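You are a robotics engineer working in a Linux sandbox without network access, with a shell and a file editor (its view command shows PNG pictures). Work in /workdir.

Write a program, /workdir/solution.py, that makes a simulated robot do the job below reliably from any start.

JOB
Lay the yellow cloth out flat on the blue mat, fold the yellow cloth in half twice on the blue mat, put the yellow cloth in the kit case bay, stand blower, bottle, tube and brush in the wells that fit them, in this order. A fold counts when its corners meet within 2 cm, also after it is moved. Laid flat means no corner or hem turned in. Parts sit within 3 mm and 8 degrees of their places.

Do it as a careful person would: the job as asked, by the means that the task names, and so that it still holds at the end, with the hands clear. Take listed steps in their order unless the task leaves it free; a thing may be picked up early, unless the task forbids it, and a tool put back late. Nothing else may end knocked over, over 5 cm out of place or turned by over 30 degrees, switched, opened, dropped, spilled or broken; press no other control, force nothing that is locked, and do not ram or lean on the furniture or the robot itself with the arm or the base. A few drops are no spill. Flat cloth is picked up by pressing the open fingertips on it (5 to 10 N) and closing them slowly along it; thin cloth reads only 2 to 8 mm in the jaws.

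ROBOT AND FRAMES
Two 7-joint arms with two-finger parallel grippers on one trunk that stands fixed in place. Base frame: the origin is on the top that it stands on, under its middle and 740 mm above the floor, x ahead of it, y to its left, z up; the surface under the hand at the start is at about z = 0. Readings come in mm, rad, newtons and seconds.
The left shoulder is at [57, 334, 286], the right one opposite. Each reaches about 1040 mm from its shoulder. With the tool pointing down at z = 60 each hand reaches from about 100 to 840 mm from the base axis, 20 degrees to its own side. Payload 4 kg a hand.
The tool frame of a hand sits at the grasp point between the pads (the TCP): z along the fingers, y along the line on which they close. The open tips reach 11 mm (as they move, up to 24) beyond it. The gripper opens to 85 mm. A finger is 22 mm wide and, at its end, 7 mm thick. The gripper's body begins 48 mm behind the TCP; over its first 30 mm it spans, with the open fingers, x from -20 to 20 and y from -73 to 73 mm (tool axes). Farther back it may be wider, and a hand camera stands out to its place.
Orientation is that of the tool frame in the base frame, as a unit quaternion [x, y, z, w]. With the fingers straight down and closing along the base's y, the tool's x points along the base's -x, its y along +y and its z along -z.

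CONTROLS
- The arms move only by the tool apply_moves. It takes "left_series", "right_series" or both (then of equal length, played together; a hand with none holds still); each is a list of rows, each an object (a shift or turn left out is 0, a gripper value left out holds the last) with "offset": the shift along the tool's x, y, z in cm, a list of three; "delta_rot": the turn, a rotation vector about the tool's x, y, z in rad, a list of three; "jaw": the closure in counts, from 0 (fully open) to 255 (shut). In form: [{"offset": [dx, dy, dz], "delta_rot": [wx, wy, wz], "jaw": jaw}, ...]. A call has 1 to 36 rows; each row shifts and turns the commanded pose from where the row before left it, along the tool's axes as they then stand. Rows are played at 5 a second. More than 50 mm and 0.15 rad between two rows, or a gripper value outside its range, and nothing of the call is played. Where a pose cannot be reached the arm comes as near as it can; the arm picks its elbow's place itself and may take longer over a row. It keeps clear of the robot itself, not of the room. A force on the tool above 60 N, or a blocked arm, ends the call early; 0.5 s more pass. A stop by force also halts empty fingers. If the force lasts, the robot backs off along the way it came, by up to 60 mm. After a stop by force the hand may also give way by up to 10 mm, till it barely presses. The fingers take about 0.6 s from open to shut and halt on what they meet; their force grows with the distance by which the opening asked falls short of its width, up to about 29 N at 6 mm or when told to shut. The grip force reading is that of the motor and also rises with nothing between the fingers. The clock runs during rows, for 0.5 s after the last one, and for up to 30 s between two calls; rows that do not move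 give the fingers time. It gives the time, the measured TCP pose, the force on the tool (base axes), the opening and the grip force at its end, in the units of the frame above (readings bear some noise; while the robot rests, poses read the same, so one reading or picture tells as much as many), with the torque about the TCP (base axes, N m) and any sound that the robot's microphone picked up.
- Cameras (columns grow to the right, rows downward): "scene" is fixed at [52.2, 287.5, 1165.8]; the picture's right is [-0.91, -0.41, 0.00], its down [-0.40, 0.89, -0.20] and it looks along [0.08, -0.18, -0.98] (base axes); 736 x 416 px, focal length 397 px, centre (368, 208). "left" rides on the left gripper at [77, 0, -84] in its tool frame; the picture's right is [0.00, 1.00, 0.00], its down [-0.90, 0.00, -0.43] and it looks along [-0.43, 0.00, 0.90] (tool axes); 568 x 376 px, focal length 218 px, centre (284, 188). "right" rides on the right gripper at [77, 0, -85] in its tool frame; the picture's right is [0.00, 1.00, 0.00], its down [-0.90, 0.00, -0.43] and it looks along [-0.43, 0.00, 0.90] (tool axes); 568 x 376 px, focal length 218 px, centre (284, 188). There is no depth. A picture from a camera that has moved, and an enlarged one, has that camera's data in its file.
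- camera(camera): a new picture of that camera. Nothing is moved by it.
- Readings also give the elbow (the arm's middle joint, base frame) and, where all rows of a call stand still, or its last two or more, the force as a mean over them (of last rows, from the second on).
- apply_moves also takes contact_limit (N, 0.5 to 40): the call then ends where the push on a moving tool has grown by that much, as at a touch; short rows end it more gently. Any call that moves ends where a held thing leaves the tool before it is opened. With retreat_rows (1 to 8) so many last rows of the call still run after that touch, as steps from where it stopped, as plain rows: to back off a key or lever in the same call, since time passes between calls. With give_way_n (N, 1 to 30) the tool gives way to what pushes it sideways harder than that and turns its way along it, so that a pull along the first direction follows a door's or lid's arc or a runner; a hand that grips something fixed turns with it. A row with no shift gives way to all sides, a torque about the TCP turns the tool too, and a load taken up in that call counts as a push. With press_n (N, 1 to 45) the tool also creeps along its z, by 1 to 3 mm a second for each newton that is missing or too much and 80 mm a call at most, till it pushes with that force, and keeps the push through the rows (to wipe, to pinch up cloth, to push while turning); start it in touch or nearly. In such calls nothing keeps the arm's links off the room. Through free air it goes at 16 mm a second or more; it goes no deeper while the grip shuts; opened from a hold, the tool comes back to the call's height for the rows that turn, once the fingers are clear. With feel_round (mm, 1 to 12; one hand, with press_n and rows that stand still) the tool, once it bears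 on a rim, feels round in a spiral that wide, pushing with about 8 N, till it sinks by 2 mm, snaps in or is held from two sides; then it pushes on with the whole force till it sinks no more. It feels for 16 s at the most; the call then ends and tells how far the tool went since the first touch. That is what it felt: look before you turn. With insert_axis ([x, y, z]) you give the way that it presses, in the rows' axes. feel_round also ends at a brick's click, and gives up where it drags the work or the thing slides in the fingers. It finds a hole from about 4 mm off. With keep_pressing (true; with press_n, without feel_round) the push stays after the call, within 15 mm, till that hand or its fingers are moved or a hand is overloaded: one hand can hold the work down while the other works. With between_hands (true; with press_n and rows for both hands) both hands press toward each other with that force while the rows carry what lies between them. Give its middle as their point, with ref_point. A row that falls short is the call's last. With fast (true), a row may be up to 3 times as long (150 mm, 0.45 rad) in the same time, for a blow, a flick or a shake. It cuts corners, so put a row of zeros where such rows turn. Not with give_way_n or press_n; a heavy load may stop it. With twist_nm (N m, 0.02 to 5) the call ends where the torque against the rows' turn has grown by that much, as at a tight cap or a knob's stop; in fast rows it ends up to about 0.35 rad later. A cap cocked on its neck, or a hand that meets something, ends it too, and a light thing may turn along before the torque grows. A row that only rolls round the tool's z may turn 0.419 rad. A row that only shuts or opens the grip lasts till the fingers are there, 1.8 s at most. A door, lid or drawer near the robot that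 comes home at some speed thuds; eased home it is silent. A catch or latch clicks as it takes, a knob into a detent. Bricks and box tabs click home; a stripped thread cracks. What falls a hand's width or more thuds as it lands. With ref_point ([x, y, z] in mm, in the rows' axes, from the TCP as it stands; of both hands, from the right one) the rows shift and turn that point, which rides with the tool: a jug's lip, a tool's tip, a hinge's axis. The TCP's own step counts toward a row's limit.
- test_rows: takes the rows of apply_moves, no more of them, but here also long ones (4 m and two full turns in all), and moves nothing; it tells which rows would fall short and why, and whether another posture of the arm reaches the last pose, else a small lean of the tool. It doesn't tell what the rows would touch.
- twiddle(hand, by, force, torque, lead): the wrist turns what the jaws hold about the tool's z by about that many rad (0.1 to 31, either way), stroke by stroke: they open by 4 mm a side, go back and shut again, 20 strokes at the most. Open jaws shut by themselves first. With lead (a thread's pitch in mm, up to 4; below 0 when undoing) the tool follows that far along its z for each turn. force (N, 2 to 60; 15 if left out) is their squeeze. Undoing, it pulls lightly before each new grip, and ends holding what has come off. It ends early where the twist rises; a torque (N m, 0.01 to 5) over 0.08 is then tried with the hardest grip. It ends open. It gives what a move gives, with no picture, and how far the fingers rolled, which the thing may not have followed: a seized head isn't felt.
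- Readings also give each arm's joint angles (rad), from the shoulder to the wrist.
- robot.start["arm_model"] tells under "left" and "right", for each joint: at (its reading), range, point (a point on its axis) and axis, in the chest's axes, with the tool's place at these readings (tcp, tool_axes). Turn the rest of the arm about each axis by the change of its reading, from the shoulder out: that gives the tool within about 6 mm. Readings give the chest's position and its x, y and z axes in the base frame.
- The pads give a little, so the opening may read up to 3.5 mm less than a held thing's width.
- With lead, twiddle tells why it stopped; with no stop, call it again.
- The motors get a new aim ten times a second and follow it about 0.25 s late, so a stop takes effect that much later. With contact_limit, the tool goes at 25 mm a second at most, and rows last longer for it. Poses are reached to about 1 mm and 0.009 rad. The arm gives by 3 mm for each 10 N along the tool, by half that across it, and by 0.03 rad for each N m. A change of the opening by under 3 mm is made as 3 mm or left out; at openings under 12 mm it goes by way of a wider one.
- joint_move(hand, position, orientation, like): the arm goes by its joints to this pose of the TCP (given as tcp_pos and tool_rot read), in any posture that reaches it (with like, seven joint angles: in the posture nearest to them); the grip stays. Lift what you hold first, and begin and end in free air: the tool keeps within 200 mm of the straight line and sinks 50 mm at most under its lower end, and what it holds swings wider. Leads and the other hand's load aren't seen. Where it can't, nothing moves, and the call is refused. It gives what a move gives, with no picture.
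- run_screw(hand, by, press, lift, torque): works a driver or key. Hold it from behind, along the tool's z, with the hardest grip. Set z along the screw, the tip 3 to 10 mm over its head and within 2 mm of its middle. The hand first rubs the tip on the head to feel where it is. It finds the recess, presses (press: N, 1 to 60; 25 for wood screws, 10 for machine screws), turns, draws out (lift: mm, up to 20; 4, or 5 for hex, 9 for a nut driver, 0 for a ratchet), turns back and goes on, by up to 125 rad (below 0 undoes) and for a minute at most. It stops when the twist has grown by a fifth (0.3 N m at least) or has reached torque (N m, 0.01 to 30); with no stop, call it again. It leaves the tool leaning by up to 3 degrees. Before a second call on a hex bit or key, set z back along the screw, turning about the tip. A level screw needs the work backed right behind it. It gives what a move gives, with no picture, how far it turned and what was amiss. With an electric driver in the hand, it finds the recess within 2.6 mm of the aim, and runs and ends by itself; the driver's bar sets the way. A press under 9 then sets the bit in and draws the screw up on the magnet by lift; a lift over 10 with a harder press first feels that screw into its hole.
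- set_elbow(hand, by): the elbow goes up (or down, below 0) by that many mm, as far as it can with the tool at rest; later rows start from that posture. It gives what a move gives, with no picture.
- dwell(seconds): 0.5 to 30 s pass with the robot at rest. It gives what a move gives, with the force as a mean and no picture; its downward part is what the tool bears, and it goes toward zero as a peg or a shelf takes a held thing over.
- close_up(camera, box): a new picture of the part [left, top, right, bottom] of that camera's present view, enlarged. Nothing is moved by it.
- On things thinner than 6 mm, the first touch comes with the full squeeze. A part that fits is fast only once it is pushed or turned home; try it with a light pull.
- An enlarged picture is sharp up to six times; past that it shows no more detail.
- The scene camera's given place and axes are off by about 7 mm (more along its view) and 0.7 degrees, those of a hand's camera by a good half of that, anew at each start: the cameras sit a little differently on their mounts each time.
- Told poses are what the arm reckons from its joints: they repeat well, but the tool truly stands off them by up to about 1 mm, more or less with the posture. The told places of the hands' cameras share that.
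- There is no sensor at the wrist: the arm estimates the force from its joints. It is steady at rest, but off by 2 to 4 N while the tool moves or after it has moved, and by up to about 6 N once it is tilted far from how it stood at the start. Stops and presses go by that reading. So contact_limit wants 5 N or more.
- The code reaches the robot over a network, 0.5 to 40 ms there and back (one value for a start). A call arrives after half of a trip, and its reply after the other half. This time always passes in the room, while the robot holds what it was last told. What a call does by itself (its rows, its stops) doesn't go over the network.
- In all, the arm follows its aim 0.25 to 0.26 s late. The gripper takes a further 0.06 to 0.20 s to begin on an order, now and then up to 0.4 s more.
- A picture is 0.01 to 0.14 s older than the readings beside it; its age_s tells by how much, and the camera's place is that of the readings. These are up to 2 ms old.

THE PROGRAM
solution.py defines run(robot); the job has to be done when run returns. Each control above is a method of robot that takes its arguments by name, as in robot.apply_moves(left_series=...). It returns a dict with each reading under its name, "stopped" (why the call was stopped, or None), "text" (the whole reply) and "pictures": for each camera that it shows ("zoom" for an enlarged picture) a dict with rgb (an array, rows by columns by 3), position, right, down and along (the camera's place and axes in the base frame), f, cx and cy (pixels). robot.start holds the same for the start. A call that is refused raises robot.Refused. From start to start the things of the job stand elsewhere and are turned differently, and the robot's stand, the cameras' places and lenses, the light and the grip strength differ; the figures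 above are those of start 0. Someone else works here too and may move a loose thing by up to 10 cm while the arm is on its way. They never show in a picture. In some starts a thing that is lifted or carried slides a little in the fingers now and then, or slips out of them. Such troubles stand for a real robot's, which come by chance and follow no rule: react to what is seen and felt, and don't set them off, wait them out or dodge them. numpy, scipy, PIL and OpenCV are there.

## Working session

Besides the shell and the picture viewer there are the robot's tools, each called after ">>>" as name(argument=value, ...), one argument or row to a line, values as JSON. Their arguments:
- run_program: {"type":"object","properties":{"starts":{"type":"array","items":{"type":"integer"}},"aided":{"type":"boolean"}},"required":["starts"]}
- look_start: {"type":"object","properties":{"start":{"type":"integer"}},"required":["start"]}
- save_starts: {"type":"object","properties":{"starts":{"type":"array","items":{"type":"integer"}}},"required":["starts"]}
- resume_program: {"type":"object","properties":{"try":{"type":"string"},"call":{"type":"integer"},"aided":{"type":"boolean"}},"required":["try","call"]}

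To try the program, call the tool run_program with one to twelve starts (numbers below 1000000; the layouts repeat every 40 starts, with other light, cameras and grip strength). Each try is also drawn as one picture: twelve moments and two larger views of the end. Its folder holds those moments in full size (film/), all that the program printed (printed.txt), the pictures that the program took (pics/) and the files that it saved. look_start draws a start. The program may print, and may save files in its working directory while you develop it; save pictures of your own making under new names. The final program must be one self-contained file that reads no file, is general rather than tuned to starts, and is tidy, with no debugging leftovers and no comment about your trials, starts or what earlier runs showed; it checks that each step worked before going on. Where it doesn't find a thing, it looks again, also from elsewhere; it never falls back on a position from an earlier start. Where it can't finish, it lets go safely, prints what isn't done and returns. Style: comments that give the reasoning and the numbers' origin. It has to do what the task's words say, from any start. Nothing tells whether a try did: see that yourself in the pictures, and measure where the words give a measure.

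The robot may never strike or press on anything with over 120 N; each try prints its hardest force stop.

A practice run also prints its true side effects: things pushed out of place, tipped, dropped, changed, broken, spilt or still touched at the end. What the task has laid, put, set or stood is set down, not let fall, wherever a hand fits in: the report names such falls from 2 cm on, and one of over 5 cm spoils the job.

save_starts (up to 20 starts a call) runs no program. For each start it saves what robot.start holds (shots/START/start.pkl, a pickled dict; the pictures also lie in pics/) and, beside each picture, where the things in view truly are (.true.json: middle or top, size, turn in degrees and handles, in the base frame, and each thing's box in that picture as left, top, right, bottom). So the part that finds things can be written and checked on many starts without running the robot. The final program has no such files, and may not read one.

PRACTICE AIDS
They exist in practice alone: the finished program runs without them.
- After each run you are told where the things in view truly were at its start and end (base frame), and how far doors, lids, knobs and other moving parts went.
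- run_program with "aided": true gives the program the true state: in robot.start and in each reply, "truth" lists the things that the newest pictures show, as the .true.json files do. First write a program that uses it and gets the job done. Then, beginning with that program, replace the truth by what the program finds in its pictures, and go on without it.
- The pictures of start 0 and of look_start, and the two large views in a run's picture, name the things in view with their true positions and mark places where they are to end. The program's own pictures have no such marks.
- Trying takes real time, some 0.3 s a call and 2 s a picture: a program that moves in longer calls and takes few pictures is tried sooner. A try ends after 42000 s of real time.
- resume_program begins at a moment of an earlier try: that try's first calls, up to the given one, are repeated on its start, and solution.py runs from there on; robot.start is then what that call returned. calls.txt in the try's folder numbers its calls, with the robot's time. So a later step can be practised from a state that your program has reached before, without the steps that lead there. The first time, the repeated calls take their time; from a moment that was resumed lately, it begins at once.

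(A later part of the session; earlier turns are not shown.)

```bash
cd /workdir; sed -n 420,680p dev/cloth.py
```

```text
        far, y = self.site.far, self.middle[1] - 10
        yaws = {"left": 90 if self.arms.aim["left"].yaw < 180 else 255, "right": -90}
        way = [{hand: eased(hand, holding([far + dx, y + SIDE[hand] * span / 2, z], yaws[hand], (0, 0))) for hand in HANDS}
               for dx, z in ((30, 335), (-35, 270), (-165, 140), (-285, 25), (-315, 10))]
        now, first, swing = dict(self.arms.aim), unit(HANG - spot), []
        for share in np.linspace(0, 1, 7)[1:]:
            line = span * unit((1 - share) * first + share * np.array([0, 1, 0]))
            upper = HANG + [share, share, share ** 2] * ([far + 30, y + span / 2, 335] - HANG)
            poses = {hand: now[hand].toward(way[0][hand], share) for hand in HANDS}
            swing.append({hand: holding(point, pose.yaw, pose.lean)
                          for (hand, pose), point in zip(poses.items(), (upper, upper - line))})
        self.arms.go(*(Step(poses, speed=150) for poses in swing), Step(rows=5))
        log('level', round(span), [self.arms.width(h) for h in HANDS])
        if DEBUG: SPY.peek()
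        self.arms.go(*(Step(poses, speed=140) for poses in way[1:]),
                     Step(shifted(way[-1], z=6), dict.fromkeys(HANDS, 36), rows=3), Step(rows=2),
                     Step(shifted(way[-1], z=90), speed=150))

    def flatten(self, outline):
        """Held at both ends of a hem, the cloth falls open. A heap shows no hem, so it is first hung
        from one corner, which brings the next ones out along its lower rim."""
        self.swept = outline.area > OPEN and not self.swept and any([self.sweep(ear) for ear in outline.ears])
        if self.swept:
            return
        self.spreads += 1
        if self.spreads <= (8 if outline.area > 0.8 * CLOTH ** 2 else 3):
            if self.spread(outline) or outline.area > 0.9 * CLOTH ** 2 and self.spreads < 4:
                return
        self.spreads = 0
        self.take_corner(outline)
        tips = sorted((tip for tip in self.scan().tips if 200 < tip.distance < 345), key=lambda tip: -tip.promise)
        log('tips', R0([(t.distance, t.promise) for t in tips[:4]]))
        for tip in tips[:3]:
            spot = self.snatch(tip)
            if spot is not None:
                self.lay_from_air(spot)
                return
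        raise Trouble("no second corner of the hanging cloth could be taken")

    # ------------------------------------------------------------ folding and stowing

    def corner_seen(self, hand, guess):
        """Where that hand's camera shows the far end's corner on its side; None if it shows none near guess."""
        ahead, aside = heading(0), heading(90 * SIDE[hand])
        view = self.site.eyes.look(hand, box_round(guess, 70, 0, 5))
        steps, lanes = np.arange(50, -50, -0.5), np.arange(-8, 9, 4)[:, None, None]

        def yellow(spots):
            return view.sample(view.colours["yellow"], at_height(spots, 2)) > 0.5

        def first_yellow(start, way):
            return np.median(steps[np.argmax(yellow(start + lanes * left_of(way) + steps[:, None] * way), axis=1)])

        out = first_yellow(guess - 55 * aside, ahead)
        over = first_yellow(guess + (out - 20) * ahead, aside)
        out = first_yellow(guess + (over - 20) * aside, ahead)
        corner = guess + out * ahead + over * aside
        log('corner', hand, R0(corner))
        return corner if max(abs(out), abs(over)) < 49 and yellow(corner[None] - 10 * (ahead + aside)).all() else None

    def end_seen(self, guesses):
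        """Both corners of the far end; None unless that end lies straight and has its whole width."""
        seen = {hand: self.corner_seen(hand, guesses[hand]) for hand in HANDS}
        if any(corner is None for corner in seen.values()):
            return None
        skew, width = seen["left"] - seen["right"]
        return seen if abs(width - (guesses["left"] - guesses["right"])[1]) < 18 and abs(skew) < 0.2 * width else None

    def faces_brink(self, end):
        """Whether this end of the cloth lies so that both hands can take it at the table's far edge."""
        right, left = np.array([end.start[1], end.end[1]]) - self.middle[1]
        return abs(wrap(bearing(-end.inward))) < 12 and right > -CLOTH / 2 - 45 and left < CLOTH / 2 + 25

    def squared(self, end, inside, span, z, more=0.0):
        """The hands' poses this far inside an end, and where they are once it overhangs the table squarely."""
        return (abreast(end.middle + inside * end.inward, span, z, 0, wrap(bearing(-end.inward))),
                abreast((self.brink + OVERHANG + more - inside, end.middle[1]), span, z, 0))

    def slide_to_brink(self, end):
        """One layer follows the fingertips that press on it, since they have more friction than the mat."""
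        start, there = self.squared(end, 44, end.length - 50, -PRESS, 1)
        self.site.travel(shifted(start, z=70), 0)
        self.arms.go(Step(shifted(start, z=13), speed=120), Step(start, speed=30), Step(rows=1), Step(there, speed=30),
                     Step(rows=1), Step(shifted(there, z=9), speed=30), Step(shifted(there, z=70)))
        if DEBUG: both(self.site, 'slid', [])

    def drag_to_brink(self, end):
        """A strip buckles when it is pushed lengthwise. So it is drawn by a ridge of its top layer, and the crease takes the other along."""
        start, there = self.squared(end, 80, end.length - 30, 0)
        self.site.travel(shifted(start, z=70), 34)
        held = min(self.pinch(start, 34).values()) > EMPTY
        if held:
            self.arms.go(Step(shifted(there, z=5), speed=40), Step(rows=1))
        self.unpinch(there if held else start, 34)
        if DEBUG: both(self.site, 'dragged', [])
        if not held:
            raise Trouble("the strip wasn't pinched up")

    def push_to_brink(self, end, crease):
        """Half the cloth's length is short enough to be pushed by its crease, with the sides of the open fingers.
        The crease gives by about 8 mm, so a packet that lies askew is pushed with the fingers askew the other way."""
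        by, turn = self.brink + OVERHANG + 8 - end.middle[0], wrap(bearing(-end.inward))
        places = {"left": 100, "right": -100} if crease.length > NARROW else {"left": 0}

        def behind(gap, z, turn):
            return {hand: Pose(at_height(crease.middle - (gap + HALF_FINGER, 0) + aside * heading(turn + 90), z + tip_reach(JAW_MAX)),
                               180 * SIDE[hand] + turn) for hand, aside in places.items()}

        lie = wrap(bearing(crease.inward))
        last = lie - 2 * turn / len(places)
        self.site.travel({"right": ASIDE["right"], **behind(20, 70, lie)})
        self.arms.go(Step(behind(20, 12, lie), speed=100), Step(behind(20, 1.5, lie), speed=30), Step(behind(-by, 1.5, last), speed=35),
                     Step(rows=1), Step(behind(8 - by, 1.5, last), speed=40), Step(behind(8 - by, 80, last)))
        if DEBUG: both(self.site, 'pushed', ['left'])

    def short_of_brink(self, end):
        return min(end.start[0], end.end[0]) < self.brink + 11

    def take_overhang(self, end, onward):
        """A pinch from above takes only the top layer, and leaves the hem bent. So the end that overhangs the table is
        taken by its faces: the far fingers lift it from below, and the near ones shut on it. onward gives the poses
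        that are to follow, for the hands' span. Returns the y of their middle, that span and each grip's depth."""
        y, span = end.middle[1], end.length - 2 * HALF_FINGER

        def under(out, z, opening=JAW_MAX):
            return opened_back(abreast((self.brink + out, y), span, z, 25), opening)

        if not self.get_ready(under(32, 70), JAW_MAX, [under(32, -25), under(4, -8)] + onward(span)):
            raise Trouble("the hands can't carry the cloth from the table's edge")
        seen = self.end_seen({hand: np.array([self.brink + OVERHANG, y + SIDE[hand] * end.length / 2]) for hand in HANDS})
        if DEBUG: both(self.site, 'ready')
        if seen is None or min(corner[0] for corner in seen.values()) < self.brink + 9:
            raise Trouble("the cloth's end doesn't overhang the table")
        y, span = (seen["left"][1] + seen["right"][1]) / 2, seen["left"][1] - seen["right"][1] - 2 * HALF_FINGER
        # A stiff crease would slip back under the far fingertip, so that one stays below the table's
        # top till the near one is just over the cloth; then the near one keeps its height.
        rise = np.sin(np.radians(25))
        shutting = [Step(under(3, 5 - rise * min(opening, 30), opening), dict.fromkeys(HANDS, opening))
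                    for opening in (70, 55, 42, 30, 24, 18, 13, 8, 4, 0)]
        self.arms.go(Step(under(32, -25), speed=90), Step(under(14, -25), speed=40), Step(under(4, -8), speed=30),
                     Step(rows=1), *shutting, Step(rows=2))
        if DEBUG: both(self.site, 'shut', [])
        if min(self.arms.width(hand) for hand in HANDS) < EMPTY:
            self.arms.go(Step(under(3, 5, 30), dict.fromkeys(HANDS, 30), rows=3), Step(under(38, 5, 30), speed=40), Step(under(38, 70, 30)))
            raise Trouble("the cloth's end wasn't taken by its faces")
        return y, span - 2, {hand: seen[hand][0] - self.brink + 7 for hand in HANDS}  # the far finger draws some in as it rises

    def land(self, span, depths, seen):
        """Brings the held end down on the lower one, whose corners were seen. Near the end of the arch the hands look
        again, from where a curled hem deceives less. The far fingers then lie between the halves, and are drawn out level."""
        def follow(stations, corners, speed):
            y = (corners["left"][1] + corners["right"][1]) / 2
            path = [{hand: abreast((corners[hand][0] - depths[hand] - short, y), span, z, lean)[hand] for hand in HANDS}
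                    for short, z, lean in stations]
            self.arms.go(*(Step(poses, speed=speed) for poses in path), Step(rows=2))
            return path[-1]

        follow(ARCH[:3], seen, 80)
        if DEBUG: both(self.site, 'close')
        poses = opened_back(follow(ARCH[3:], self.end_seen(seen) or seen, 50), 18)
        if DEBUG: both(self.site, 'landed', [])
        out = max(depths.values()) + 3
        self.arms.go(Step(poses, dict.fromkeys(HANDS, 18), rows=3), Step(rows=1), Step(shifted(poses, (out, 0)), speed=35),
                     Step(shifted(poses, (out + 20, 0), 30), speed=60), Step(shifted(poses, (out + 20, 0), 70)))

    def fold(self, outline):
        """The cloth is hung from its far end, beyond the table, and drawn in over the edge like a tablecloth,
        which keeps the lower end straight. Then the held end comes back onto that one."""
        end = outline.side(0)
        home = np.array([self.site.far - 16, self.middle[1] if end.length > NARROW else 0.0])

        def hauling(span):
            way = ((20, 305, 0), (55, 315, 0), (55, 170, 0), (-10, 140, 0), (home[0] - self.brink - 235, 120, 0))
            return [abreast((self.brink + out, home[1]), span, z, lean) for out, z, lean in way]

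        if self.short_of_brink(end):
            (self.slide_to_brink if self.stage == FLAT else self.drag_to_brink)(end)
        y, span, depths = self.take_overhang(end, hauling)
        self.arms.go(Step(abreast((self.brink - 5, y), span, 60, 20), speed=80),
                     Step(abreast((self.brink - 10, (y + home[1]) / 2), span, 200, 5), speed=130))
        planned = {hand: home + (0, SIDE[hand] * (span / 2 + HALF_FINGER + 1)) for hand in HANDS}
        for _ in range(3):
            self.arms.go(*(Step(poses, speed=speed) for poses, speed in zip(hauling(span), (130, 130, 130, 110, 90))), Step(rows=3))
            if DEBUG: both(self.site, 'half')
            seen = self.end_seen(planned)
            more = seen and max(corner[0] for corner in seen.values()) - home[0]
            if seen and more > 5:
                self.arms.go(Step(shifted(self.arms.aim, (-more, 0)), speed=60), Step(rows=2))
                seen = self.end_seen(planned)
            if seen:
                return self.land(span, depths, seen)
        raise Trouble("the lower half didn't come to lie straight")

    def carry(self, outline, home, turn, way=1):
        """Takes the folded cloth by its free ends, which keeps its corners together, turns it and trails it
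        down, crease first, till these ends are at home."""
        end, ahead, floor = outline.side(0), way * heading(turn), self.floor(home)
        grip = home - OVERHANG * ahead

        def laying(span):
            first, over = np.array([self.brink - 70, end.middle[1]]), grip - 140 * ahead
            return ([abreast(first + share * (over - first), span, 195, 0, share * turn) for share in np.linspace(0, 1, int(abs(turn) / 15) + 2)]
                    + [abreast(grip - back * ahead, span, z, way * lean, turn)
                       for back, z, lean in ((140, 151 + floor, 0), (95, 111 + floor, 4), (30, 38 + floor, 12), (0, 9 + floor, 15))])

        if self.short_of_brink(end):
            self.push_to_brink(end, outline.side(180))
        y, span, _ = self.take_overhang(end, laying)
        path = laying(span)
        self.arms.go(Step(abreast((self.brink - 5, y), span, 50, 20), speed=70), Step(abreast((self.brink - 30, y), span, 130, 8), speed=100),
                     *(Step(poses, speed=120) for poses in path[:-4]), Step(rows=4),
                     *(Step(poses, speed=speed) for poses, speed in zip(path[-4:], (80, 90, 90, 50))), Step(rows=2))
        if DEBUG: both(self.site, 'laid', [])
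        poses = shifted(path[-1], 9 * ahead, tip_reach(18) - tip_reach(0))
        self.arms.go(Step(poses, dict.fromkeys(HANDS, 18), rows=3), Step(rows=1), Step(shifted(poses, 12 * ahead, 6), speed=30),
                     Step({hand: eased(hand, pose) for hand, pose in shifted(poses, 22 * ahead, 70).items()}, speed=60))

    def advance(self, outline):
        """The next step for a cloth in this stage."""
        if self.stage == HEAP or not self.faces_brink(outline.side(0)):
            self.stage = HEAP
            self.flatten(outline)
        elif self.stage == PACKET:  # its crease comes 17 from the bay's near wall, which leaves the fingers room at the far one
            self.carry(outline, self.site.case.place(BAY_MIDDLE + (17 - BAY_HALF[0] + CLOTH / 2, 0)), self.site.case.turn)
        elif outline.side(90).length < NARROW:  # the strip is turned, so that one of its ends overhangs the table
            self.carry(outline, np.array([self.brink + OVERHANG - outline.side(0).length / 2, CLOTH / 4]), -90, -1)
        else:
            self.fold(outline)

    def recover(self):
        """After a step that failed: lowers what is still held onto the mat, and frees the hands."""
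        arms = self.arms
        holders = [hand for hand in HANDS if arms.jaw[hand] < 5 and arms.width(hand) > EMPTY]
        if holders:
            hand, idle = holders[0], OTHER[holders[0]]
            arms.move(Step(jaws={idle: 40}, rows=3), Step({idle: arms.aim[idle].raised(50)}, speed=100))
            arms.move(Step({idle: ASIDE[idle]}))
            # It is first lifted clear of the table's edge, over which it would pull itself down.
            yaw, (x, y) = SIDE[hand] * np.clip(SIDE[hand] * arms.aim[hand].yaw, 45, 240), self.middle
            for point in ((x + 40, y, HANG[2]), (x + 110, y, 400), (x - 110, y, 25)):
                arms.move(Step({hand: eased(hand, holding(point, yaw, (0, 0)))}, speed=130))
        self.site.withdraw()

    def finish(self):
        for _ in range(ROUNDS):
            try:
                outline = self.look()
                self.stage = self.stage_of(outline)
                log('STAGE', self.stage, SPY.cloth(), SPY.spreadof())
                if DEBUG: SPY.stages.append(self.stage); SPY.check_stop(self)
                if self.stage == STOWED:
                    return
                self.advance(outline)
            except Trouble as trouble:
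                print("Trying again:", trouble)
                self.recover()
        raise Trouble("the cloth didn't come to lie as it should")
```

```bash
cd /workdir; cat dev/survey.py; cat dev/spy.py dev/lib3.py dev/fold.py dev/full.py dev/e31.py
```

```text
# ---------------------------------------------------------------- the survey


CRUISE = 190.0  # TCP height at which fingers and camera pass over the tallest thing, the blower (116)
# The mast's foot and the arms' bases, as stacks of balls.
POSTS = (np.array([(x, y, z) for x, y in ((0, 0), (60, 330), (60, -330)) for z in range(0, 200, 30)], float),
         np.repeat([68.0, 55.0, 55.0], 7))


class Site:
    """The robot with what it has learnt of the table: the case, the mat's edges and the cameras' corrections."""

    def __init__(self, robot):
        self.robot = robot
        self.arms = Arms(robot)
        self.eyes = Eyes(robot, self.arms)
        self.case, self.far, self.right = None, None, None
        self.things, self.stood = {}, []  # by name; the names of those that stand in their wells

    def others(self, but):
        return [POSTS] + [thing.balls for name, thing in self.things.items() if name != but]

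    def clearance(self, balls, but=None):
        """The least gap between these balls and the case's walls, the robot's posts and the things."""
        middles, radii = balls
        local = self.case.local(middles)
        outside = np.linalg.norm(np.maximum(np.abs(local) - CASE_HALF, 0), axis=1)
        inside = np.maximum(np.min(BAY_HALF - np.abs(local - BAY_MIDDLE), axis=1), 0)
        walls = np.hypot(outside + inside, np.maximum(middles[:, 2] - CASE_TOP, 0))
        return min(np.min(walls - radii), *(gap_between(balls, other) for other in self.others(but)))

    def over_case(self):
        """A pose from which the left camera has all wells in sight, ahead of its fingers."""
        return tilted([370, self.case.centre[1] + 125, 390], 90, 25)

    def follow_case(self, view):
        """Checks in a whole view that the case is where it was, and finds it anew if it isn't."""
        empty = [name for name in WELLS if name not in self.stood] or list(WELLS)[-1:]
        wells = measure_wells(view, self.case, empty)
        if len(wells) < min(len(empty), 2):
            case, match = match_case(view, self.case.turn + np.arange(-32, 33, 2))
            log('case anew', R0(case.centre), case.turn, round(match, 2))
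            if match > 0.45 and np.abs(case.outline() - self.case.outline()).max() > 6:
                self.move_case(fit_case(case, measure_wells(view, case, empty)))

    def move_case(self, case):
        self.case = case
        self.things.update({name: standing(name, case.well(name), CASE_FLOOR) for name in self.stood})

    def lookout(self, y, reaches):
        """Poses from which the cameras look down on the mat from either side of y. Each sees 420 mm
        toward the other and 60 the other way, where its fingers begin. From x = 380 on, the
        upper arms lean forward, away from where the first joint winds."""
        return {hand: tilted([x, y + 195 * SIDE[hand], 380], 70 * SIDE[hand], 25) for hand, x in zip(HANDS, reaches)}

    def way_to(self, goal, opening=JAW_MAX):
        """A way through the air to these poses on which the empty hands keep apart; None if there is none."""
        now = self.arms.aim
        goal = {**now, **goal}
        high = {hand: now[hand].raised(max(CRUISE - now[hand].pos[2], 0)) for hand in HANDS}
        over = {hand: goal[hand].raised(max(CRUISE - goal[hand].pos[2], 0)) for hand in HANDS}

        def apart(poses):
            between = (poses["left"].pos - poses["right"].pos) * [1, 1, 0]
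            shift = unit(between) * max(380 - np.linalg.norm(between), 0) / 2
            return {hand: poses[hand].moved(SIDE[hand] * shift) for hand in HANDS}

        # At the ends of this line, high over the table, each hand can turn any way.
        free = {hand: Pose([420, 230 * SIDE[hand], 330], high[hand].yaw) for hand in HANDS}
        detours = [[], [apart(over)], [apart(high)], [apart(high), apart(over)]]
        detours += [[apart(high), {**apart(high), hand: apart(over)[hand]}, apart(over)] for hand in HANDS]
        detours += [[free, {hand: replace(free[hand], yaw=over[hand].yaw) for hand in HANDS}]]
        widest = max(opening, *self.arms.jaw.values())
        least = min(4, hands_gap(high, widest) - 2, hands_gap(over, widest) - 2)
        for detour in detours:
            way = [high, *detour, over, goal]
            passed = [poses for first, last in zip(way, way[1:-1]) for poses in along_way(first, last)]
            if all(hands_gap(poses, widest) > least for poses in passed) and self.arms.can_follow(way):
                return way
        return None

    def unwind(self, limit):
        """Moves close by a shoulder wind that arm's first joint toward its stop. While it is unwound
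        the hand may sink by 50 mm, so it is first lifted."""
        wound = [hand for hand in HANDS if self.arms.winding(hand) > limit]
        low = {hand: pose.raised(CRUISE + 50 - pose.pos[2]) for hand, pose in self.arms.aim.items() if pose.pos[2] < CRUISE + 45}
        if wound and low:
            self.arms.move(Step(low), Step(rows=1))
        for hand in wound:
            self.arms.unwind(hand)

    def travel(self, goal, opening=JAW_MAX):
        for limit in (50, 12):
            self.unwind(limit)
            way = self.way_to(goal, opening)
            if way:
                self.arms.settle(Step(way[0]), *(Step(poses, dict.fromkeys(HANDS, opening)) for poses in way[1:]))
                return
        raise Trouble("no clear way was found for the hands")

    def withdraw(self):
        """Opens the jaws a little wider than they stand, and lifts the hands straight off the table."""
        self.arms.move(Step(jaws={hand: min(self.arms.width(hand) + 20, JAW_MAX) for hand in HANDS}, rows=4))
        self.arms.move(Step({hand: pose.raised(max(CRUISE - pose.pos[2], 0)) for hand, pose in self.arms.aim.items()}, speed=100))

    def find_case(self):
        for x, y in ((420, 60), (380, 160), (460, -40)):
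            self.travel({hand: tilted([x, y + 140 * SIDE[hand], 330], 30 * SIDE[hand], 25) for hand in HANDS})
            views = [self.eyes.look(camera) for camera in self.eyes.mounts]
            case, match = max((match_case(view) for view in views), key=lambda result: result[1])
            if match > 0.6:
                return case, views
        raise Trouble("the kit case wasn't found")

    def survey(self):
        """Sees the wells and the mat's edges with each hand turned several ways, which shows up the
        errors of its camera's mount: they turn with the hand, and the table doesn't."""
        case, views = self.find_case()
        strip = case.place(STRIP_MIDDLE)

        def over(dx, dy, z, yaw, tilt):
            return tilted(at_height(strip + [dx, dy], z), yaw, tilt)

        views += [self.eyes.look(camera, case.strip_box()) for camera in self.eyes.mounts]
        aside = tilted([430, strip[1] + 200, 400], 90, 25)
        for left, right, near in ((over(60, 60, 230, 75, 25), over(100, -520, 300, -100, 25), "left"),
                                  (over(50, 40, 300, 170, 12), over(100, -480, 300, -175, 15), "left"),
                                  (aside, over(20, -100, 190, -85, 30), "right"),
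                                  (aside, over(70, -100, 190, -25, 10), "right")):
            self.unwind(50)
            self.arms.settle(Step({"left": left, "right": right}))
            views += [self.eyes.look(near, case.strip_box()), self.eyes.look(near)]
            if near == "left":
                views.append(self.eyes.look("right"))
        self.case, self.far, self.right = calibrate(self.eyes, views, case)
import time,pickle,os,traceback,builtins
NAMES={'blower':'air blower','bottle':'lens fluid bottle','tube':'swab tube','brush':'lens brush'}
ROUNDS=12;STOP=None;DEBUG=True
class Done(Exception): pass
class Spy:
    """dev wrapper: logs notable replies and keeps the truth"""
    def __init__(s,robot):
        global SPY;SPY=s
        s._r=robot;s.Refused=robot.Refused;s.start=dict(robot.start);s.truth={};s.clock=0;s.n=0;s.stages=[];s.troubles=[];s.k=0;s.pics=0
        s.resumed=s.start.get('clock',1)>0
        if s.resumed:
            s.start.update(s.dwell(seconds=.5))
            s.start['pictures']={c:s.camera(camera=c)['pictures'][c] for c in('scene','left','right')}
        s.note(s.start)
    def note(s,r):
        for t in r.get('truth') or []: s.truth[t['name']]=t
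        s.clock=r.get('clock',s.clock)
    def __getattr__(s,k):
        f=getattr(s._r,k)
        def g(**kw):
            s.n+=1
            r=f(**kw);s.note(r)
            if k in('apply_moves','dwell','joint_move','set_elbow'):
                extra=[l[:170] for l in r['text'].split('\n') if not l.startswith(('left_','right_','chest','clock','left joints','right joints')) and 'changed by as much' not in l and 'so far' not in l]
                if extra: log('   !',extra)
            if k=='test_rows' and ('every row is in reach' not in r['text'] or 'fall short' in r['text']): log('   test:',r['text'][:260].replace('\n',' '))
            return r
        return g
    def peek(s):
        if s.truth: s.camera(camera='scene')
    def cloth(s):
        t=s.truth.get('yellow cloth')
        return '' if t is None else f"{np.array(t['own_corners']).astype(int).tolist()} top {t['top_z']:.0f} open {t['lies_open']}".replace(', ',',')
    def spreadof(s):
        if 'yellow cloth' not in s.truth: return ''
        D=cdist(s.corners(),s.corners());pair=min(max(D[0,1],D[2,3]),max(D[0,3],D[1,2]))
        return f'MISS1 {pair:.0f}'*int(pair<80)+f' MISS2 {D.max():.0f}'*int(D.max()<140)
    def corners(s): return np.array(s.truth['yellow cloth']['own_corners'])
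    def check_stop(s,c):
        if STOP and STOP(c): raise Done()
def log(*a):
    with open('log.txt','a') as f: builtins.print(f'#{SPY.n} {SPY.clock:.0f}s',*a,file=f)
def print(*a): log('PRINT',*a);SPY.troubles.append(' '.join(map(str,a)))
def R0(x,d=0): return str(np.round(np.array(x,float),d).tolist() if d else np.round(np.array(x,float)).astype(int).tolist()).replace(' ','')
def miss(t):
    u=SPY.truth.get(NAMES[t.name])
    return '' if u is None else 'err'+R0(t.point(t.height/2)-u['centre'],1)+(f"tilt{u['tilt']}" if u['tilt'] else '')
def true_hold(hold,pose): return miss(hold.thing(pose))
def true_well(name,well):
    u=SPY.truth.get('kit case')
    return '' if u is None else R0(well-Case(np.array(u['centre'][:2]),u['yaw']-90).well(name),1)
def dump_hold(views,hold,pose):
    ims=[]
    for v in views:
        im=v.picture['rgb'].copy()
        for p in v.project(hold.thing(pose).rims.reshape(-1,3)): cv2.circle(im,tuple(int(x) for x in np.clip(p,-9999,9999)),0,(255,255,0),1)
        ims.append(cv2.resize(im,(426,282)))
    cv2.imwrite(f'hold{SPY.n:03d}.jpg',np.hstack(ims)[...,::-1])
def dump(o,c,scale=1.2):
    half=max(np.ptp(o.line,axis=0).max()/2+25,130);scale=240/half;mid=(o.line.min(0)+o.line.max(0))/2
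    pts=grid(mid-half,mid+half,1/scale)[::-1,::-1];v=o.views[0];name=f'o{SPY.k:02d}';SPY.k+=1
    im=np.ascontiguousarray(np.dstack([v.sample(v.picture['rgb'][...,k],at_height(pts,o.z)) for k in range(3)]).astype(np.uint8))
    px=lambda p:tuple(int(round(v)) for v in((pts[0,0]-p[:2])*scale)[::-1])
    for p in o.line[::4]: cv2.circle(im,px(p),0,(255,255,255),1)
    for e,f in o.hems: cv2.line(im,px(e.start-5*e.inward),px(e.end-5*e.inward),(0,255,0),1)
    if 'yellow cloth' in SPY.truth:
        for q in SPY.corners(): cv2.circle(im,px(q),3,(255,0,255),1)
    cv2.putText(im,f'{o.area/9e4:.2f} #{SPY.n}',(3,44),0,.6,(255,255,255),1)
    cv2.imwrite(name+'.png',im[...,::-1]);log('look',name)
    pickle.dump([(v.camera,dict(v.picture),SITE.eyes.mounts[v.camera]) for v in o.views]+[SPY.truth.get('yellow cloth')],open(name+'.pkl','wb'))
def key_of(r): return '/workdir/dev/state/%.3f.pkl'%r.start['pictures']['scene']['position'].sum()
def keep(s):
    pickle.dump((s.eyes.mounts,(s.case.centre,s.case.turn),s.far,s.right),open(key_of(s.robot),'wb'))
def site_for(r):
    global SITE
    SITE=s=Site(r)
    if r.resumed: s.eyes.mounts,c,s.far,s.right=pickle.load(open(key_of(r),'rb'));s.case=Case(*c)
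    else: s.survey();keep(s)
    return s
NS=[0]
def dump_scan(grip,views):
    pickle.dump((grip,[(y,v.camera,dict(v.picture),SITE.eyes.mounts[v.camera]) for y,v in views.items()],SPY.truth.get('yellow cloth')),open(f'scan{NS[0]}.pkl','wb'));NS[0]+=1
def guarded(f):
    def run(robot):
        r=Spy(robot)
        try: f(r);end='ok'
        except Done: end='stop'
        except Exception as e: log('\n'.join(l[:160] for l in traceback.format_exc().split('\n') if '^^' not in l and '~~' not in l));end=repr(e)[:150]
        builtins.print(end,f'{r.clock:.0f}s stages',''.join(map(str,r.stages)),'troubles',len(r.troubles))
    return run
def variant():
    import fcntl
    with open('/workdir/dev/state/queue','r+') as f:
        fcntl.flock(f,fcntl.LOCK_EX);L=f.read().strip().split('\n');f.seek(0);f.truncate();f.write('\n'.join(L[1:])+'\n')
    v=eval('dict('+L[0]+')');log('VARIANT',v,time.strftime('%X'));return v
SHOTS=[]
def shot(s,hand,box=None,w=500):
    v=s.eyes.look(hand,box) if box is not None else s.eyes.look(hand)
    im=v.picture['rgb'];im=cv2.resize(im,(w,w*376//568),interpolation=cv2.INTER_AREA)
    SHOTS.append(im);rows=[SHOTS[i:i+2]+[im*0]*(2-len(SHOTS[i:i+2])) for i in range(0,len(SHOTS),2)]
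    cv2.imwrite('side.png',np.vstack([np.hstack(r) for r in rows])[...,::-1]);return v
def arc_pinch(c,poses,opening,slide=(0,0),to=0,step=5,depth=None):
    depth=PRESS if depth is None else depth
    P=lambda w:{h:p.moved(at_height(-np.asarray(slide)*w/opening,-(depth[h] if isinstance(depth,dict) else depth))+(tip_reach(0)-tip_reach(w))*p.axes[:,2]) for h,p in poses.items()}
    a=c.arms;a.go(Step(shifted(P(opening),z=13),speed=120),Step(P(opening),speed=30),Step(rows=2))
    log('F',[R0(a.force(h)) for h in poses],[R0(a.readings[h+'_wrist_torque'],2) for h in poses],'z',R0([(a.pose(h).pos+tip_reach(opening)*a.pose(h).axes[:,2]-tips_of(poses[h]))[2] for h in poses],2),'lean',[R0(a.pose(h).lean-poses[h].lean,2) for h in poses])
    a.go(*(Step(P(w),dict.fromkeys(poses,w)) for w in np.linspace(opening,to,int((opening-to)/step)+1)[1:]),Step(rows=2),Step(shifted(P(to),z=7),speed=30),Step(rows=2))
    log('pinch',[a.width(h) for h in poses]);return {h:a.width(h) for h in poses}
def cached_look(c,key):
    f=f'/workdir/dev/state/outline_{key}.pkl'
    if os.path.exists(f):
        o=Outline.__new__(Outline);o.__dict__.update(pickle.load(open(f,'rb')));return o
    o=c.look();pickle.dump({k:getattr(o,k) for k in('mask','low','z','area','line','middle')},open(f,'wb'));return o
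def both(s,tag,hands=HANDS):
    for h in hands: shot(s,h,w=400)
    SPY.peek();log(tag,SPY.cloth(),SPY.spreadof(),R0(tips_of(s.arms.pose('left'))),[s.arms.width(h) for h in HANDS])
@guarded
def run(r):
    global STOP,ROUNDS
    ROUNDS=40
    STOP=lambda c:r.clock>(480 if c.stage==0 else 700) and c.stage!=4
    s=site_for(r);c=Cloth(s);p=Parts(s)
    p.clear_mat(c.look())
    c.finish()
@guarded
def run(r):
    global STOP,ROUNDS
    ROUNDS=40
    STOP=lambda c:r.clock>(900 if c.stage==0 else 1250) and c.stage!=4
    s=site_for(r);c=Cloth(s);p=Parts(s)
    p.clear_mat(c.look())
    c.finish()
    p.locate()
    for n in WELLS: p.stand(n)
    s.withdraw();both(s,'END',[])
@guarded
def run(r):
    global STOP,ROUNDS
    V=variant();s=site_for(r);c=Cloth(s);c.stage=V.get('stage',0);ROUNDS=5
    STOP=lambda c:c.stage==0
    c.finish()
```

```bash
cd /workdir; cat dev/outline.py; cat dev/t24.py; cat fl; cat dev/ed.py
```

```text
# ---------------------------------------------------------------- the cloth's outline

CLOTH = 310.0  # its side, measured when it lies flat


@dataclass(frozen=True, eq=False)
class Edge:
    """A straight stretch of the outline, with the cloth on its left."""
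    start: np.ndarray
    end: np.ndarray

    @property
    def length(self):
        return float(np.linalg.norm(self.end - self.start))

    @property
    def along(self):
        return unit(self.end - self.start)

    @property
    def inward(self):
        return left_of(self.along)

    @property
    def middle(self):
        return (self.start + self.end) / 2


@dataclass(frozen=True, eq=False)
class Corner:
    """Where two straight stretches meet; gap is how far the outline stays short of that point."""
    tip: np.ndarray
    before: Edge
    after: Edge
    gap: float

    @property
    def angle(self):
        return 180.0 - wrap(bearing(self.after.along) - bearing(self.before.along))

    @property
    def inward(self):
        return unit(self.after.along - self.before.along)


def fit_line(points):
    middle = points.mean(axis=0)
    along = np.linalg.svd(points - middle, full_matrices=False)[2][0]
    return middle, along * np.sign(along @ (points[-1] - points[0]))


def meeting(first, second):
    """Where two lines, each a point and a direction, cross."""
    (p, u), (q, v) = first, second
    return p + u * ((q - p) @ left_of(v)) / (u @ left_of(v) or 1e-9)


def largest_patch(cover):
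    """The largest patch of a plan with 1 mm cells, and its border: anticlockwise, a point each mm."""
    labels, count = ndimage.label(ndimage.binary_opening(cover > 0.5))
    areas = np.bincount(labels.ravel())[1:]
    if count == 0 or areas.max() < 1500:
        raise Trouble("the yellow cloth wasn't found")
    mask = ndimage.binary_fill_holes(labels == 1 + np.argmax(areas))
    contours, _ = cv2.findContours(mask.astype(np.uint8), cv2.RETR_EXTERNAL, cv2.CHAIN_APPROX_NONE)
    line = ndimage.gaussian_filter1d(max(contours, key=len)[:, 0, ::-1].astype(float), 1.5, axis=0, mode="wrap")
    if cv2.contourArea(line.astype(np.float32), oriented=True) < 0:
        line = line[::-1]
    line = np.vstack([line, line[:1]])
    way = np.concatenate([[0], np.cumsum(np.linalg.norm(np.diff(line, axis=0), axis=1))])
    return mask, np.column_stack([np.interp(np.arange(0, way[-1], 1.0), way, line[:, axis]) for axis in (0, 1)])


def bends_of(line):
    """How far a border turns outward at each point, between the 12 mm before and the 12 mm after."""
    back, ahead = line - np.roll(line, 12, axis=0), np.roll(line, -12, axis=0) - line
    return wrap(np.degrees(np.arctan2(ahead[:, 1], ahead[:, 0]) - np.arctan2(back[:, 1], back[:, 0])))


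def sharp_bends(line):
    bend = bends_of(line)
    return np.flatnonzero((bend > 35) & (bend == ndimage.maximum_filter1d(bend, 21, mode="wrap")))


class Outline:
    """The cloth's footprint. Raised folds seem to cover more than they do, each view in another
    direction, so a spot counts only if all views that show it are yellow there."""

    def __init__(self, views, low, high, z=1.0):
        points = at_height(grid(low, high, 1.0), z)
        seen = np.array([view.shows(points) & view.clear_of_hand(points) for view in views])
        yellow = np.array([view.sample(view.colours["yellow"], points) for view in views])
        self.mask, line = largest_patch(np.where(seen, yellow, 1.0).min(axis=0) * seen.any(axis=0))
        self.views, self.low, self.z, self.area = views, np.array(low, float), z, float(self.mask.sum())
        self.line, self.middle = self.low + line, self.low + np.argwhere(self.mask).mean(axis=0)

    def covers(self, xy):
        cells = np.round(np.asarray(xy) - self.low).astype(int)
        inside = np.all((cells >= 0) & (cells < self.mask.shape), axis=-1)
        cells = np.clip(cells, 0, np.array(self.mask.shape) - 1)
        return inside & self.mask[cells[..., 0], cells[..., 1]]

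    def run_from(self, index, way, play=1.0):
        """The outline from a tip on, forward (way 1) or back (-1), for as long as it is straight."""
        points = self.line[(index + way * np.arange(5, 340)) % len(self.line)]
        for count in range(16, len(points), 4):
            middle, along = fit_line(points[:count])
            if np.abs((points[:count] - middle) @ left_of(along)).max() > play * (1.5 + 0.015 * count):
                return points[:max(count - int(9 * play), 12)]
        return points

    def rim(self, point, inward):
        """How far inward of this point the cloth begins, over the width of a finger."""
        depths = np.arange(-14, 15)
        spots = point + np.arange(-8, 9, 4)[:, None, None] * left_of(inward) + depths[:, None] * inward
        return float(np.median(depths[0] - 0.5 + np.sum(~self.covers(spots), axis=1)))

    @cached_property
    def corners(self):
        """The outline's sharp outward bends."""
        corners = []
        for index in sharp_bends(self.line):
            runs = [self.run_from(index, way) for way in (-1, 1)]
            # Near the tip an edge is followed more closely than by the line through all of it.
            before, after = (fit_line(run[:40]) for run in runs)
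            if abs(before[1] @ left_of(after[1])) > 0.3:
                tip = meeting(before, after)
                corners.append(Corner(tip, Edge(runs[0][-1], tip), Edge(tip, runs[1][-1]),
                                      float(np.linalg.norm(self.line - tip, axis=1).min())))
        return corners

    def stray(self, edge):
        """How far the outline strays from a straight edge."""
        return cdist(np.linspace(edge.start, edge.end, 40), self.line).min(axis=1).max()

    @property
    def square_corners(self):
        return [corner for corner in self.corners if abs(corner.angle - 90) < 20 and corner.gap < 7
                and min(corner.before.length, corner.after.length) > 25]

    @cached_property
    def hems(self):
        """Whole sides of the cloth that lie free between two square corners, each with its flaws in mm."""
        hems = []
        for first, second in itertools.permutations(self.square_corners, 2):
            edge = Edge(first.tip, second.tip)
            if (abs(edge.length - CLOTH) < 25 and self.stray(edge) < 25
                    and min(first.after.along @ edge.along, second.before.along @ edge.along) > 0.93):
                hems.append((edge, abs(edge.length - CLOTH) + first.gap + second.gap
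                             + (abs(first.angle - 90) + abs(second.angle - 90)) / 2))
        return hems

    @cached_property
    def hem_parts(self):
        """The fairly straight stretches that begin at a square corner."""
        parts = []
        for corner in self.square_corners:
            index = np.argmin(np.linalg.norm(self.line - corner.tip, axis=1))
            parts += [Edge(self.run_from(index, -1, 2)[-1], corner.tip), Edge(corner.tip, self.run_from(index, 1, 2)[-1])]
        return parts

    @cached_property
    def sides(self):
        """The four straight lines that fit the outline best, as edges in anticlockwise order."""
        box = cv2.boxPoints(cv2.minAreaRect(self.line.astype(np.float32))).astype(float)
        box = box[np.argsort([bearing(point - self.middle) for point in box])]
        ends = [int(np.argmin(np.linalg.norm(self.line - point, axis=1))) for point in box]
        lines = []
        for first, last in zip(ends, np.roll(ends, -1)):
            count = (last - first) % len(self.line)
            lines.append(fit_line(np.roll(self.line, -first, axis=0)[count // 12:max(count - count // 12, 2)]))
        tips = [meeting(lines[i - 1], lines[i]) for i in range(4)]
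        return [Edge(tips[i - 1], tips[i]) for i in range(4)]

    @property
    def side_pairs(self):
        """The lengths of the opposite sides."""
        return [(self.sides[first].length, self.sides[first + 2].length) for first in (0, 1)]

    @cached_property
    def ears(self):
        """Where two sides meet but the cloth's corner is turned in. The outline then stays far short of
        that point, or it has two bends of about 45 degrees; a corner that lies flat has one of 55 to 90."""
        ears, bends = [], bends_of(self.line)
        for index, edge in enumerate(self.sides):
            gaps = np.linalg.norm(self.line - edge.start, axis=1)
            if gaps.min() > 12.5 or bends[gaps < gaps.min() + 14].max() < 54:
                ears.append(Corner(edge.start, self.sides[index - 1], edge, float(gaps.min())))
        return ears

    def side(self, outward):
        """The side that faces this way."""
        return min(self.sides, key=lambda edge: edge.inward @ heading(outward))

    def shift_in(self, view, point):
        """How far the cloth round this point has shifted in a new, closer view; None if it isn't there."""
        half, play = 30, 14
        near = grid(point - half, point + half + 0.5, 1.0)
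        wide = at_height(grid(point - half - play, point + half + play + 0.5, 1.0), self.z)
        seen = (view.shows(wide) & view.clear_of_hand(wide, 0.08)).astype(np.float32)
        signs = seen * (2 * view.sample(view.colours["yellow"], wide) - 1)
        known = (2.0 * self.covers(near) - 1).astype(np.float32)
        agree = (cv2.matchTemplate(signs, known, cv2.TM_CCORR)
                 / np.maximum(cv2.matchTemplate(seen, np.ones_like(known), cv2.TM_CCORR), 0.4 * known.size))
        shifts = grid((-play, -play), (play + 1, play + 1), 1.0)
        best = np.unravel_index(np.argmax(agree - 0.002 * np.linalg.norm(shifts, axis=-1)), agree.shape)
        log('shift', R0(shifts[best]), round(float(agree[best]), 2))
        return shifts[best] if agree[best] > 0.7 and np.abs(shifts[best]).max() < play else None
from fake import *
class O:
    def __init__(s,*a): s.R=rect(*a)
    def side(s,b): return s.R[int(b)%360]
class A(Arms):
    def __init__(s): s.aim={h:Pose([400,200*SIDE[h],380],90*SIDE[h]) for h in HANDS};s.jaw=dict.fromkeys(HANDS,85.);s.t=0;s.bad=0;s.gap=s.ag=99;s.ez=0
    def move(s,*steps,**o):
        hands=[h for h in HANDS if any(h in {**(q.poses or {}),**(q.jaws or {})} for q in steps)];assert hands
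        rows=s.rows_for(steps,hands);s.t+=.2*len(rows)+.5
        for r,aim,jaw in rows:
            b=[h for h in hands if not in_reach(h,aim[h],170)]
            if b and not s.bad: print('   BAD',b,aim[b[0]].pos.round(),round(aim[b[0]].yaw),aim[b[0]].lean.round(),plain_posture(b[0],aim[b[0]]).round())
            s.bad+=len(b);s.ag=min(s.ag,arms_gap(aim));s.gap=min(s.gap,hands_gap(aim,max(jaw.values())),*(SITE.clearance(hand_balls(aim[h],jaw[h])) for h in hands))
        _,s.aim,s.jaw=rows[-1]
    def pose(s,h): return s.aim[h]
    def width(s,h): return 2.
    def winding(s,h): return 0
    def can_follow(s,w): return True
E0=G['eased']
def ez(h,p):
    q=E0(h,p);SITE.arms.ez=max(SITE.arms.ez,np.linalg.norm(q.lean-p.lean));return q
G['eased']=ez
for cx,cy in((345,260),(345,360),(295,260),(295,360)):
    SITE=s=site(cx,cy);s.arms=A();s.eyes=types.SimpleNamespace(look=lambda *a:None);c=Cloth(s);m=c.middle
    c.corner_seen=lambda h,g:g+1.
    def go(n,stage,*r):
        c.stage=stage;c.advance(O(*r));a=s.arms
        print(' ',n,round(a.t),'bad',a.bad,'gap',round(a.gap),round(a.ag),'ez',round(a.ez),end=' |');a.t=a.bad=a.ez=0;a.gap=a.ag=99;a.aim={h:Pose([400,200*SIDE[h],380],70*SIDE[h]) for h in HANDS}
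    for v in 'B':
        G['VARIANT']=v;go(v,FLAT,m[0]-155,m[0]+155,m[1]-155,m[1]+155)
    go('turn',STRIP,s.far-171,s.far-16,m[1]-155,m[1]+155)
    go('T2',STRIP,m[0]-155,m[0]+155,m[1]-77,m[1]+77)
    go('stow',PACKET,s.far-171,s.far-16,-77,77);print()
#!/bin/bash
# fl RUN_start [width]: the folding episodes
awk '/ STAGE [1-3]/{f=1} {if(f)print} / STAGE [04]/{f=0}' /workdir/runs/$1/log.txt | grep -vE "look o|unwind|shift|OFF|hanging| way " | tr -d "'" | sed 's/PRINT Trying again/T/; s/ top / t/; s/ open / o/' | cut -c1-${2:-135}
def edit(p,*pairs):
    p='/workdir/dev/'+p+'.py';s=open(p).read()
    for a,b in pairs:
        if isinstance(a,tuple):
            i=s.index(a[0]);j=s.index(a[1],i) if a[1] else len(s);s=s[:i]+b+s[j:]
        else:
            assert a in s,(p,a);s=s.replace(a,b)
    open(p,'w').write(s)
```

```bash
cd /workdir; ls runs | grep 057; for s in 1 3 4; do echo == $s; ./fl 057_start$s 170 | head -32; done
```

```text
057_start0
057_start14
057_start15
057_start17
057_start2
057_start20
057_start21
057_start23
057_start25
057_start26
057_start27
057_start3
== 1
== 3
#296 500s STAGE 1 [[495,-110,1],[508,200,1],[201,203,1],[196,-102,1]] t13 o0.97 
#300 512s slid [[549,-110,-17],[552,200,-9],[246,191,1],[252,-114,1]] t12 o0.96  [515,178,70] [0.0, 0.0]
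#304 515s corner left [552,202]
#305 515s corner right [555,-109]
#308 515s ready [[549,-110,-17],[552,200,-9],[246,191,1],[252,-114,1]] t12 o0.96  [526,192,76] [85.2, 85.2]
#310 521s shut [[543,-106,9],[551,199,18],[254,181,1],[275,-125,1]] t21 o0.92  [541,191,5] [8.0, 2.0]
#315 531s half [[282,-105,125],[285,197,136],[508,185,7],[489,-122,3]] t138 o0.71  [282,188,121] [8.0, 2.0]
#316 531s corner left [509,186]
#317 531s corner right [491,-123]
#321 535s close [[428,-121,66],[455,183,75],[504,185,7],[492,-123,3]] t78 o0.5  [446,175,62] [8.0, 2.0]
#322 535s corner left [502,185]
#323 535s corner right [494,-123]
#325 538s landed [[474,-121,16],[491,182,24],[503,186,6],[505,-123,3]] t28 o0.49 MISS1 34 [480,174,12] [7.6, 2.0]
#338 552s sides [[152,157],[316,313]] 6.5 0 0.507 -26
#338 552s STAGE 2 [[490,-124,3],[501,184,3],[502,187,3],[505,-123,3]] t15 o0.5 MISS1 15
#343 562s pushed [[549,-128,-16],[552,181,-21],[551,184,-24],[550,-127,-22]] t14 o0.45 MISS1 6 [391,129,66] [82.8, 82.8]
#347 566s corner left [555,189]
#348 566s corner right [554,-128]
#351 566s ready [[549,-128,-16],[552,181,-21],[552,184,-24],[550,-127,-22]] t14 o0.45 MISS1 6 [528,177,75] [82.8, 82.8]
#353 572s shut [[545,-126,13],[547,180,15],[545,184,-11],[542,-127,-8]] t27 o0.45 MISS1 26 [542,178,5] [2.0, 2.8]
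#356 584s laid [[244,63,19],[549,60,22],[553,43,6],[243,50,4]] t35 o0.38 MISS1 24 [549,57,11] [2.0, 2.8]
#370 602s sides [[141,138],[327,303]] 7.9 0 0.458 28
#370 602s STAGE 0 [[242,103,10],[552,91,15],[552,45,8],[243,49,8]] t23 o0.46 MISS1 54
== 4awk: fatal: cannot open file `/workdir/runs/057_start1/log.txt' for reading: No such file or directory
awk: fatal: cannot open file `/workdir/runs/057_start4/log.txt' for reading: No such file or directory
```

```bash
cd /workdir; for s in 0 14 15 17 20 21 26; do echo == $s; ./fl 057_start$s 150 | grep -E "STAGE 1|slid|shut|half|close|landed|STAGE 2" | head -7; done
```

```text
== 0
#196 256s STAGE 1 [[199,208,1],[197,-97,6],[502,-110,3],[500,199,1]] t9 o0.95 
#200 268s slid [[251,208,1],[249,-97,6],[555,-109,-7],[547,199,-13]] t9 o0.95  [516,177,69] [0.0, 0.0]
#210 276s shut [[262,208,1],[264,-100,5],[545,-107,12],[543,198,9]] t22 o0.92  [541,188,6] [2.0, 2.0]
#215 286s half [[504,200,1],[494,-110,1],[282,-107,128],[282,197,125]] t139 o0.71  [281,187,121] [2.0, 2.0]
#221 290s close [[505,200,1],[494,-110,1],[432,-106,69],[444,198,66]] t79 o0.5  [443,188,63] [2.0, 2.0]
#225 293s landed [[517,200,1],[493,-111,1],[475,-106,19],[487,197,16]] t29 o0.49 MISS1 34 [485,187,13] [2.0, 2.0]
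#238 307s STAGE 2 [[517,200,1],[493,-111,1],[491,-111,2],[508,197,2]] t14 o0.5 MISS1 10
== 14
#217 314s STAGE 1 [[202,-104,24],[493,-102,1],[508,199,7],[205,193,1]] t24 o0.94 
#221 326s slid [[262,-113,24],[548,-105,-12],[557,199,-12],[255,185,1]] t24 o0.93  [515,169,70] [0.0, 0.0]
#231 335s shut [[270,-112,24],[544,-105,10],[545,190,3],[268,187,1]] t24 o0.92  [542,189,5] [9.1, 1.9]
#236 345s half [[504,-108,1],[281,-107,126],[285,187,120],[487,194,15]] t140 o0.7  [282,187,121] [9.1, 1.9]
#242 348s close [[504,-109,1],[442,-109,67],[429,186,61],[487,194,15]] t79 o0.51  [427,184,63] [9.1, 1.9]
#246 351s landed [[520,-109,1],[484,-110,17],[467,183,10],[488,194,10]] t28 o0.49 MISS1 39 [464,182,13] [9.1, 1.9]
#259 365s STAGE 2 [[520,-110,1],[500,-112,5],[486,184,2],[489,195,7]] t21 o0.5 MISS1 20
== 15
#281 426s STAGE 1 [[515,-164,13],[518,144,9],[211,152,1],[215,-150,2]] t14 o0.94 
#285 437s slid [[556,-161,13],[559,144,-1],[248,154,1],[251,-156,4]] t14 o0.95  [515,122,70] [0.0, 0.0]
#295 446s shut [[551,-157,26],[550,128,21],[259,155,1],[265,-157,3]] t26 o0.9  [543,137,6] [1.9, 2.4]
#300 456s half [[281,-155,142],[282,129,137],[510,149,9],[500,-161,8]] t142 o0.71  [281,139,120] [1.9, 1.9]
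#306 460s close [[449,-156,84],[455,129,78],[512,149,9],[500,-161,8]] t84 o0.48  [448,138,62] [1.9, 1.9]
#310 462s landed [[485,-156,33],[496,127,27],[514,149,9],[501,-161,7]] t39 o0.48 MISS1 34 [488,136,13] [1.9, 1.9]
== 17
#248 379s STAGE 1 [[210,205,1],[220,-101,1],[518,-107,1],[519,206,2]] t14 o0.98 
#252 390s slid [[248,209,1],[249,-103,1],[554,-106,-5],[558,205,-2]] t11 o0.98  [515,183,70] [0.0, 0.0]
#262 398s shut [[255,203,1],[266,-110,1],[546,-103,14],[552,202,26]] t26 o0.96  [542,197,5] [1.6, 1.9]
#267 408s half [[500,195,12],[486,-113,13],[281,-108,130],[282,194,143]] t143 o0.74  [282,189,120] [1.6, 1.9]
#273 412s close [[500,195,12],[486,-113,13],[437,-113,71],[450,189,84]] t84 o0.51  [441,185,62] [1.6, 1.9]
#277 415s landed [[500,195,12],[488,-113,13],[473,-113,21],[489,189,32]] t32 o0.51 MISS1 24 [478,185,12] [1.6, 1.9]
#290 429s STAGE 2 [[503,196,8],[492,-113,12],[490,-112,11],[502,192,8]] t17 o0.52 MISS1 4
== 20
#162 225s STAGE 1 [[503,-119,1],[495,193,15],[202,197,9],[192,-105,1]] t15 o0.96 
#166 237s slid [[557,-117,-4],[550,194,14],[250,198,9],[243,-109,1]] t14 o0.96  [514,170,70] [0.0, 0.0]
#176 246s shut [[551,-115,26],[550,192,30],[267,208,9],[250,-100,1]] t30 o0.96  [541,184,5] [8.2, 1.7]
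#181 256s half [[281,-109,144],[279,195,147],[489,218,1],[508,-91,1]] t147 o0.72  [281,187,120] [8.2, 1.7]
#187 260s close [[445,-92,84],[438,213,87],[497,220,1],[500,-91,1]] t87 o0.51  [431,205,62] [8.2, 1.7]
#191 263s landed [[482,-90,33],[489,214,37],[508,221,1],[498,-91,1]] t37 o0.51 MISS1 41 [479,206,12] [8.2, 1.7]
#204 277s STAGE 2 [[496,-94,6],[503,214,20],[510,222,1],[498,-91,1]] t20 o0.51 MISS1 22
== 21
#179 259s STAGE 1 [[501,92,1],[518,-212,1],[220,-239,6],[198,72,1]] t15 o0.94 
#183 271s slid [[551,91,-11],[555,-209,-11],[248,-219,6],[251,92,1]] t9 o0.95  [513,68,70] [0.0, 0.0]
#193 280s shut [[544,87,11],[545,-207,14],[263,-221,6],[266,91,1]] t26 o0.93  [541,79,5] [1.7, 2.0]
#198 290s half [[281,92,127],[281,-199,131],[497,-217,1],[496,96,1]] t146 o0.69  [280,85,120] [1.7, 2.0]
#204 294s close [[431,87,68],[433,-205,72],[499,-218,1],[495,95,1]] t84 o0.49  [429,80,62] [1.7, 2.0]
#208 297s landed [[474,87,18],[477,-205,22],[505,-217,1],[495,95,1]] t33 o0.49 MISS1 37 [470,79,12] [1.7, 2.0]
#221 311s STAGE 2 [[493,90,2],[495,-209,4],[505,-217,1],[495,96,1]] t15 o0.49 MISS1 13
== 26
#149 207s STAGE 1 [[202,196,1],[500,196,1],[511,-112,3],[215,-112,4]] t12 o0.96 
#153 219s slid [[253,215,1],[548,196,-15],[549,-109,1],[248,-93,5]] t9 o0.96  [515,174,70] [0.0, 0.0]
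#175 236s STAGE 1 [[253,215,1],[548,196,-15],[549,-109,1],[248,-93,5]] t9 o0.96 
#179 246s slid [[262,221,1],[549,196,-21],[549,-110,0],[251,-87,5]] t9 o0.94  [514,175,69] [0.0, 0.0]
#239 315s STAGE 1 [[209,195,1],[517,173,1],[502,-140,3],[193,-109,1]] t8 o0.98 
#243 327s slid [[248,184,1],[549,172,-12],[552,-139,-3],[242,-123,1]] t7 o0.98  [515,149,70] [0.0, 0.0]
#265 344s STAGE 1 [[248,184,1],[549,172,-12],[552,-139,-3],[242,-123,1]] t7 o0.98 
```

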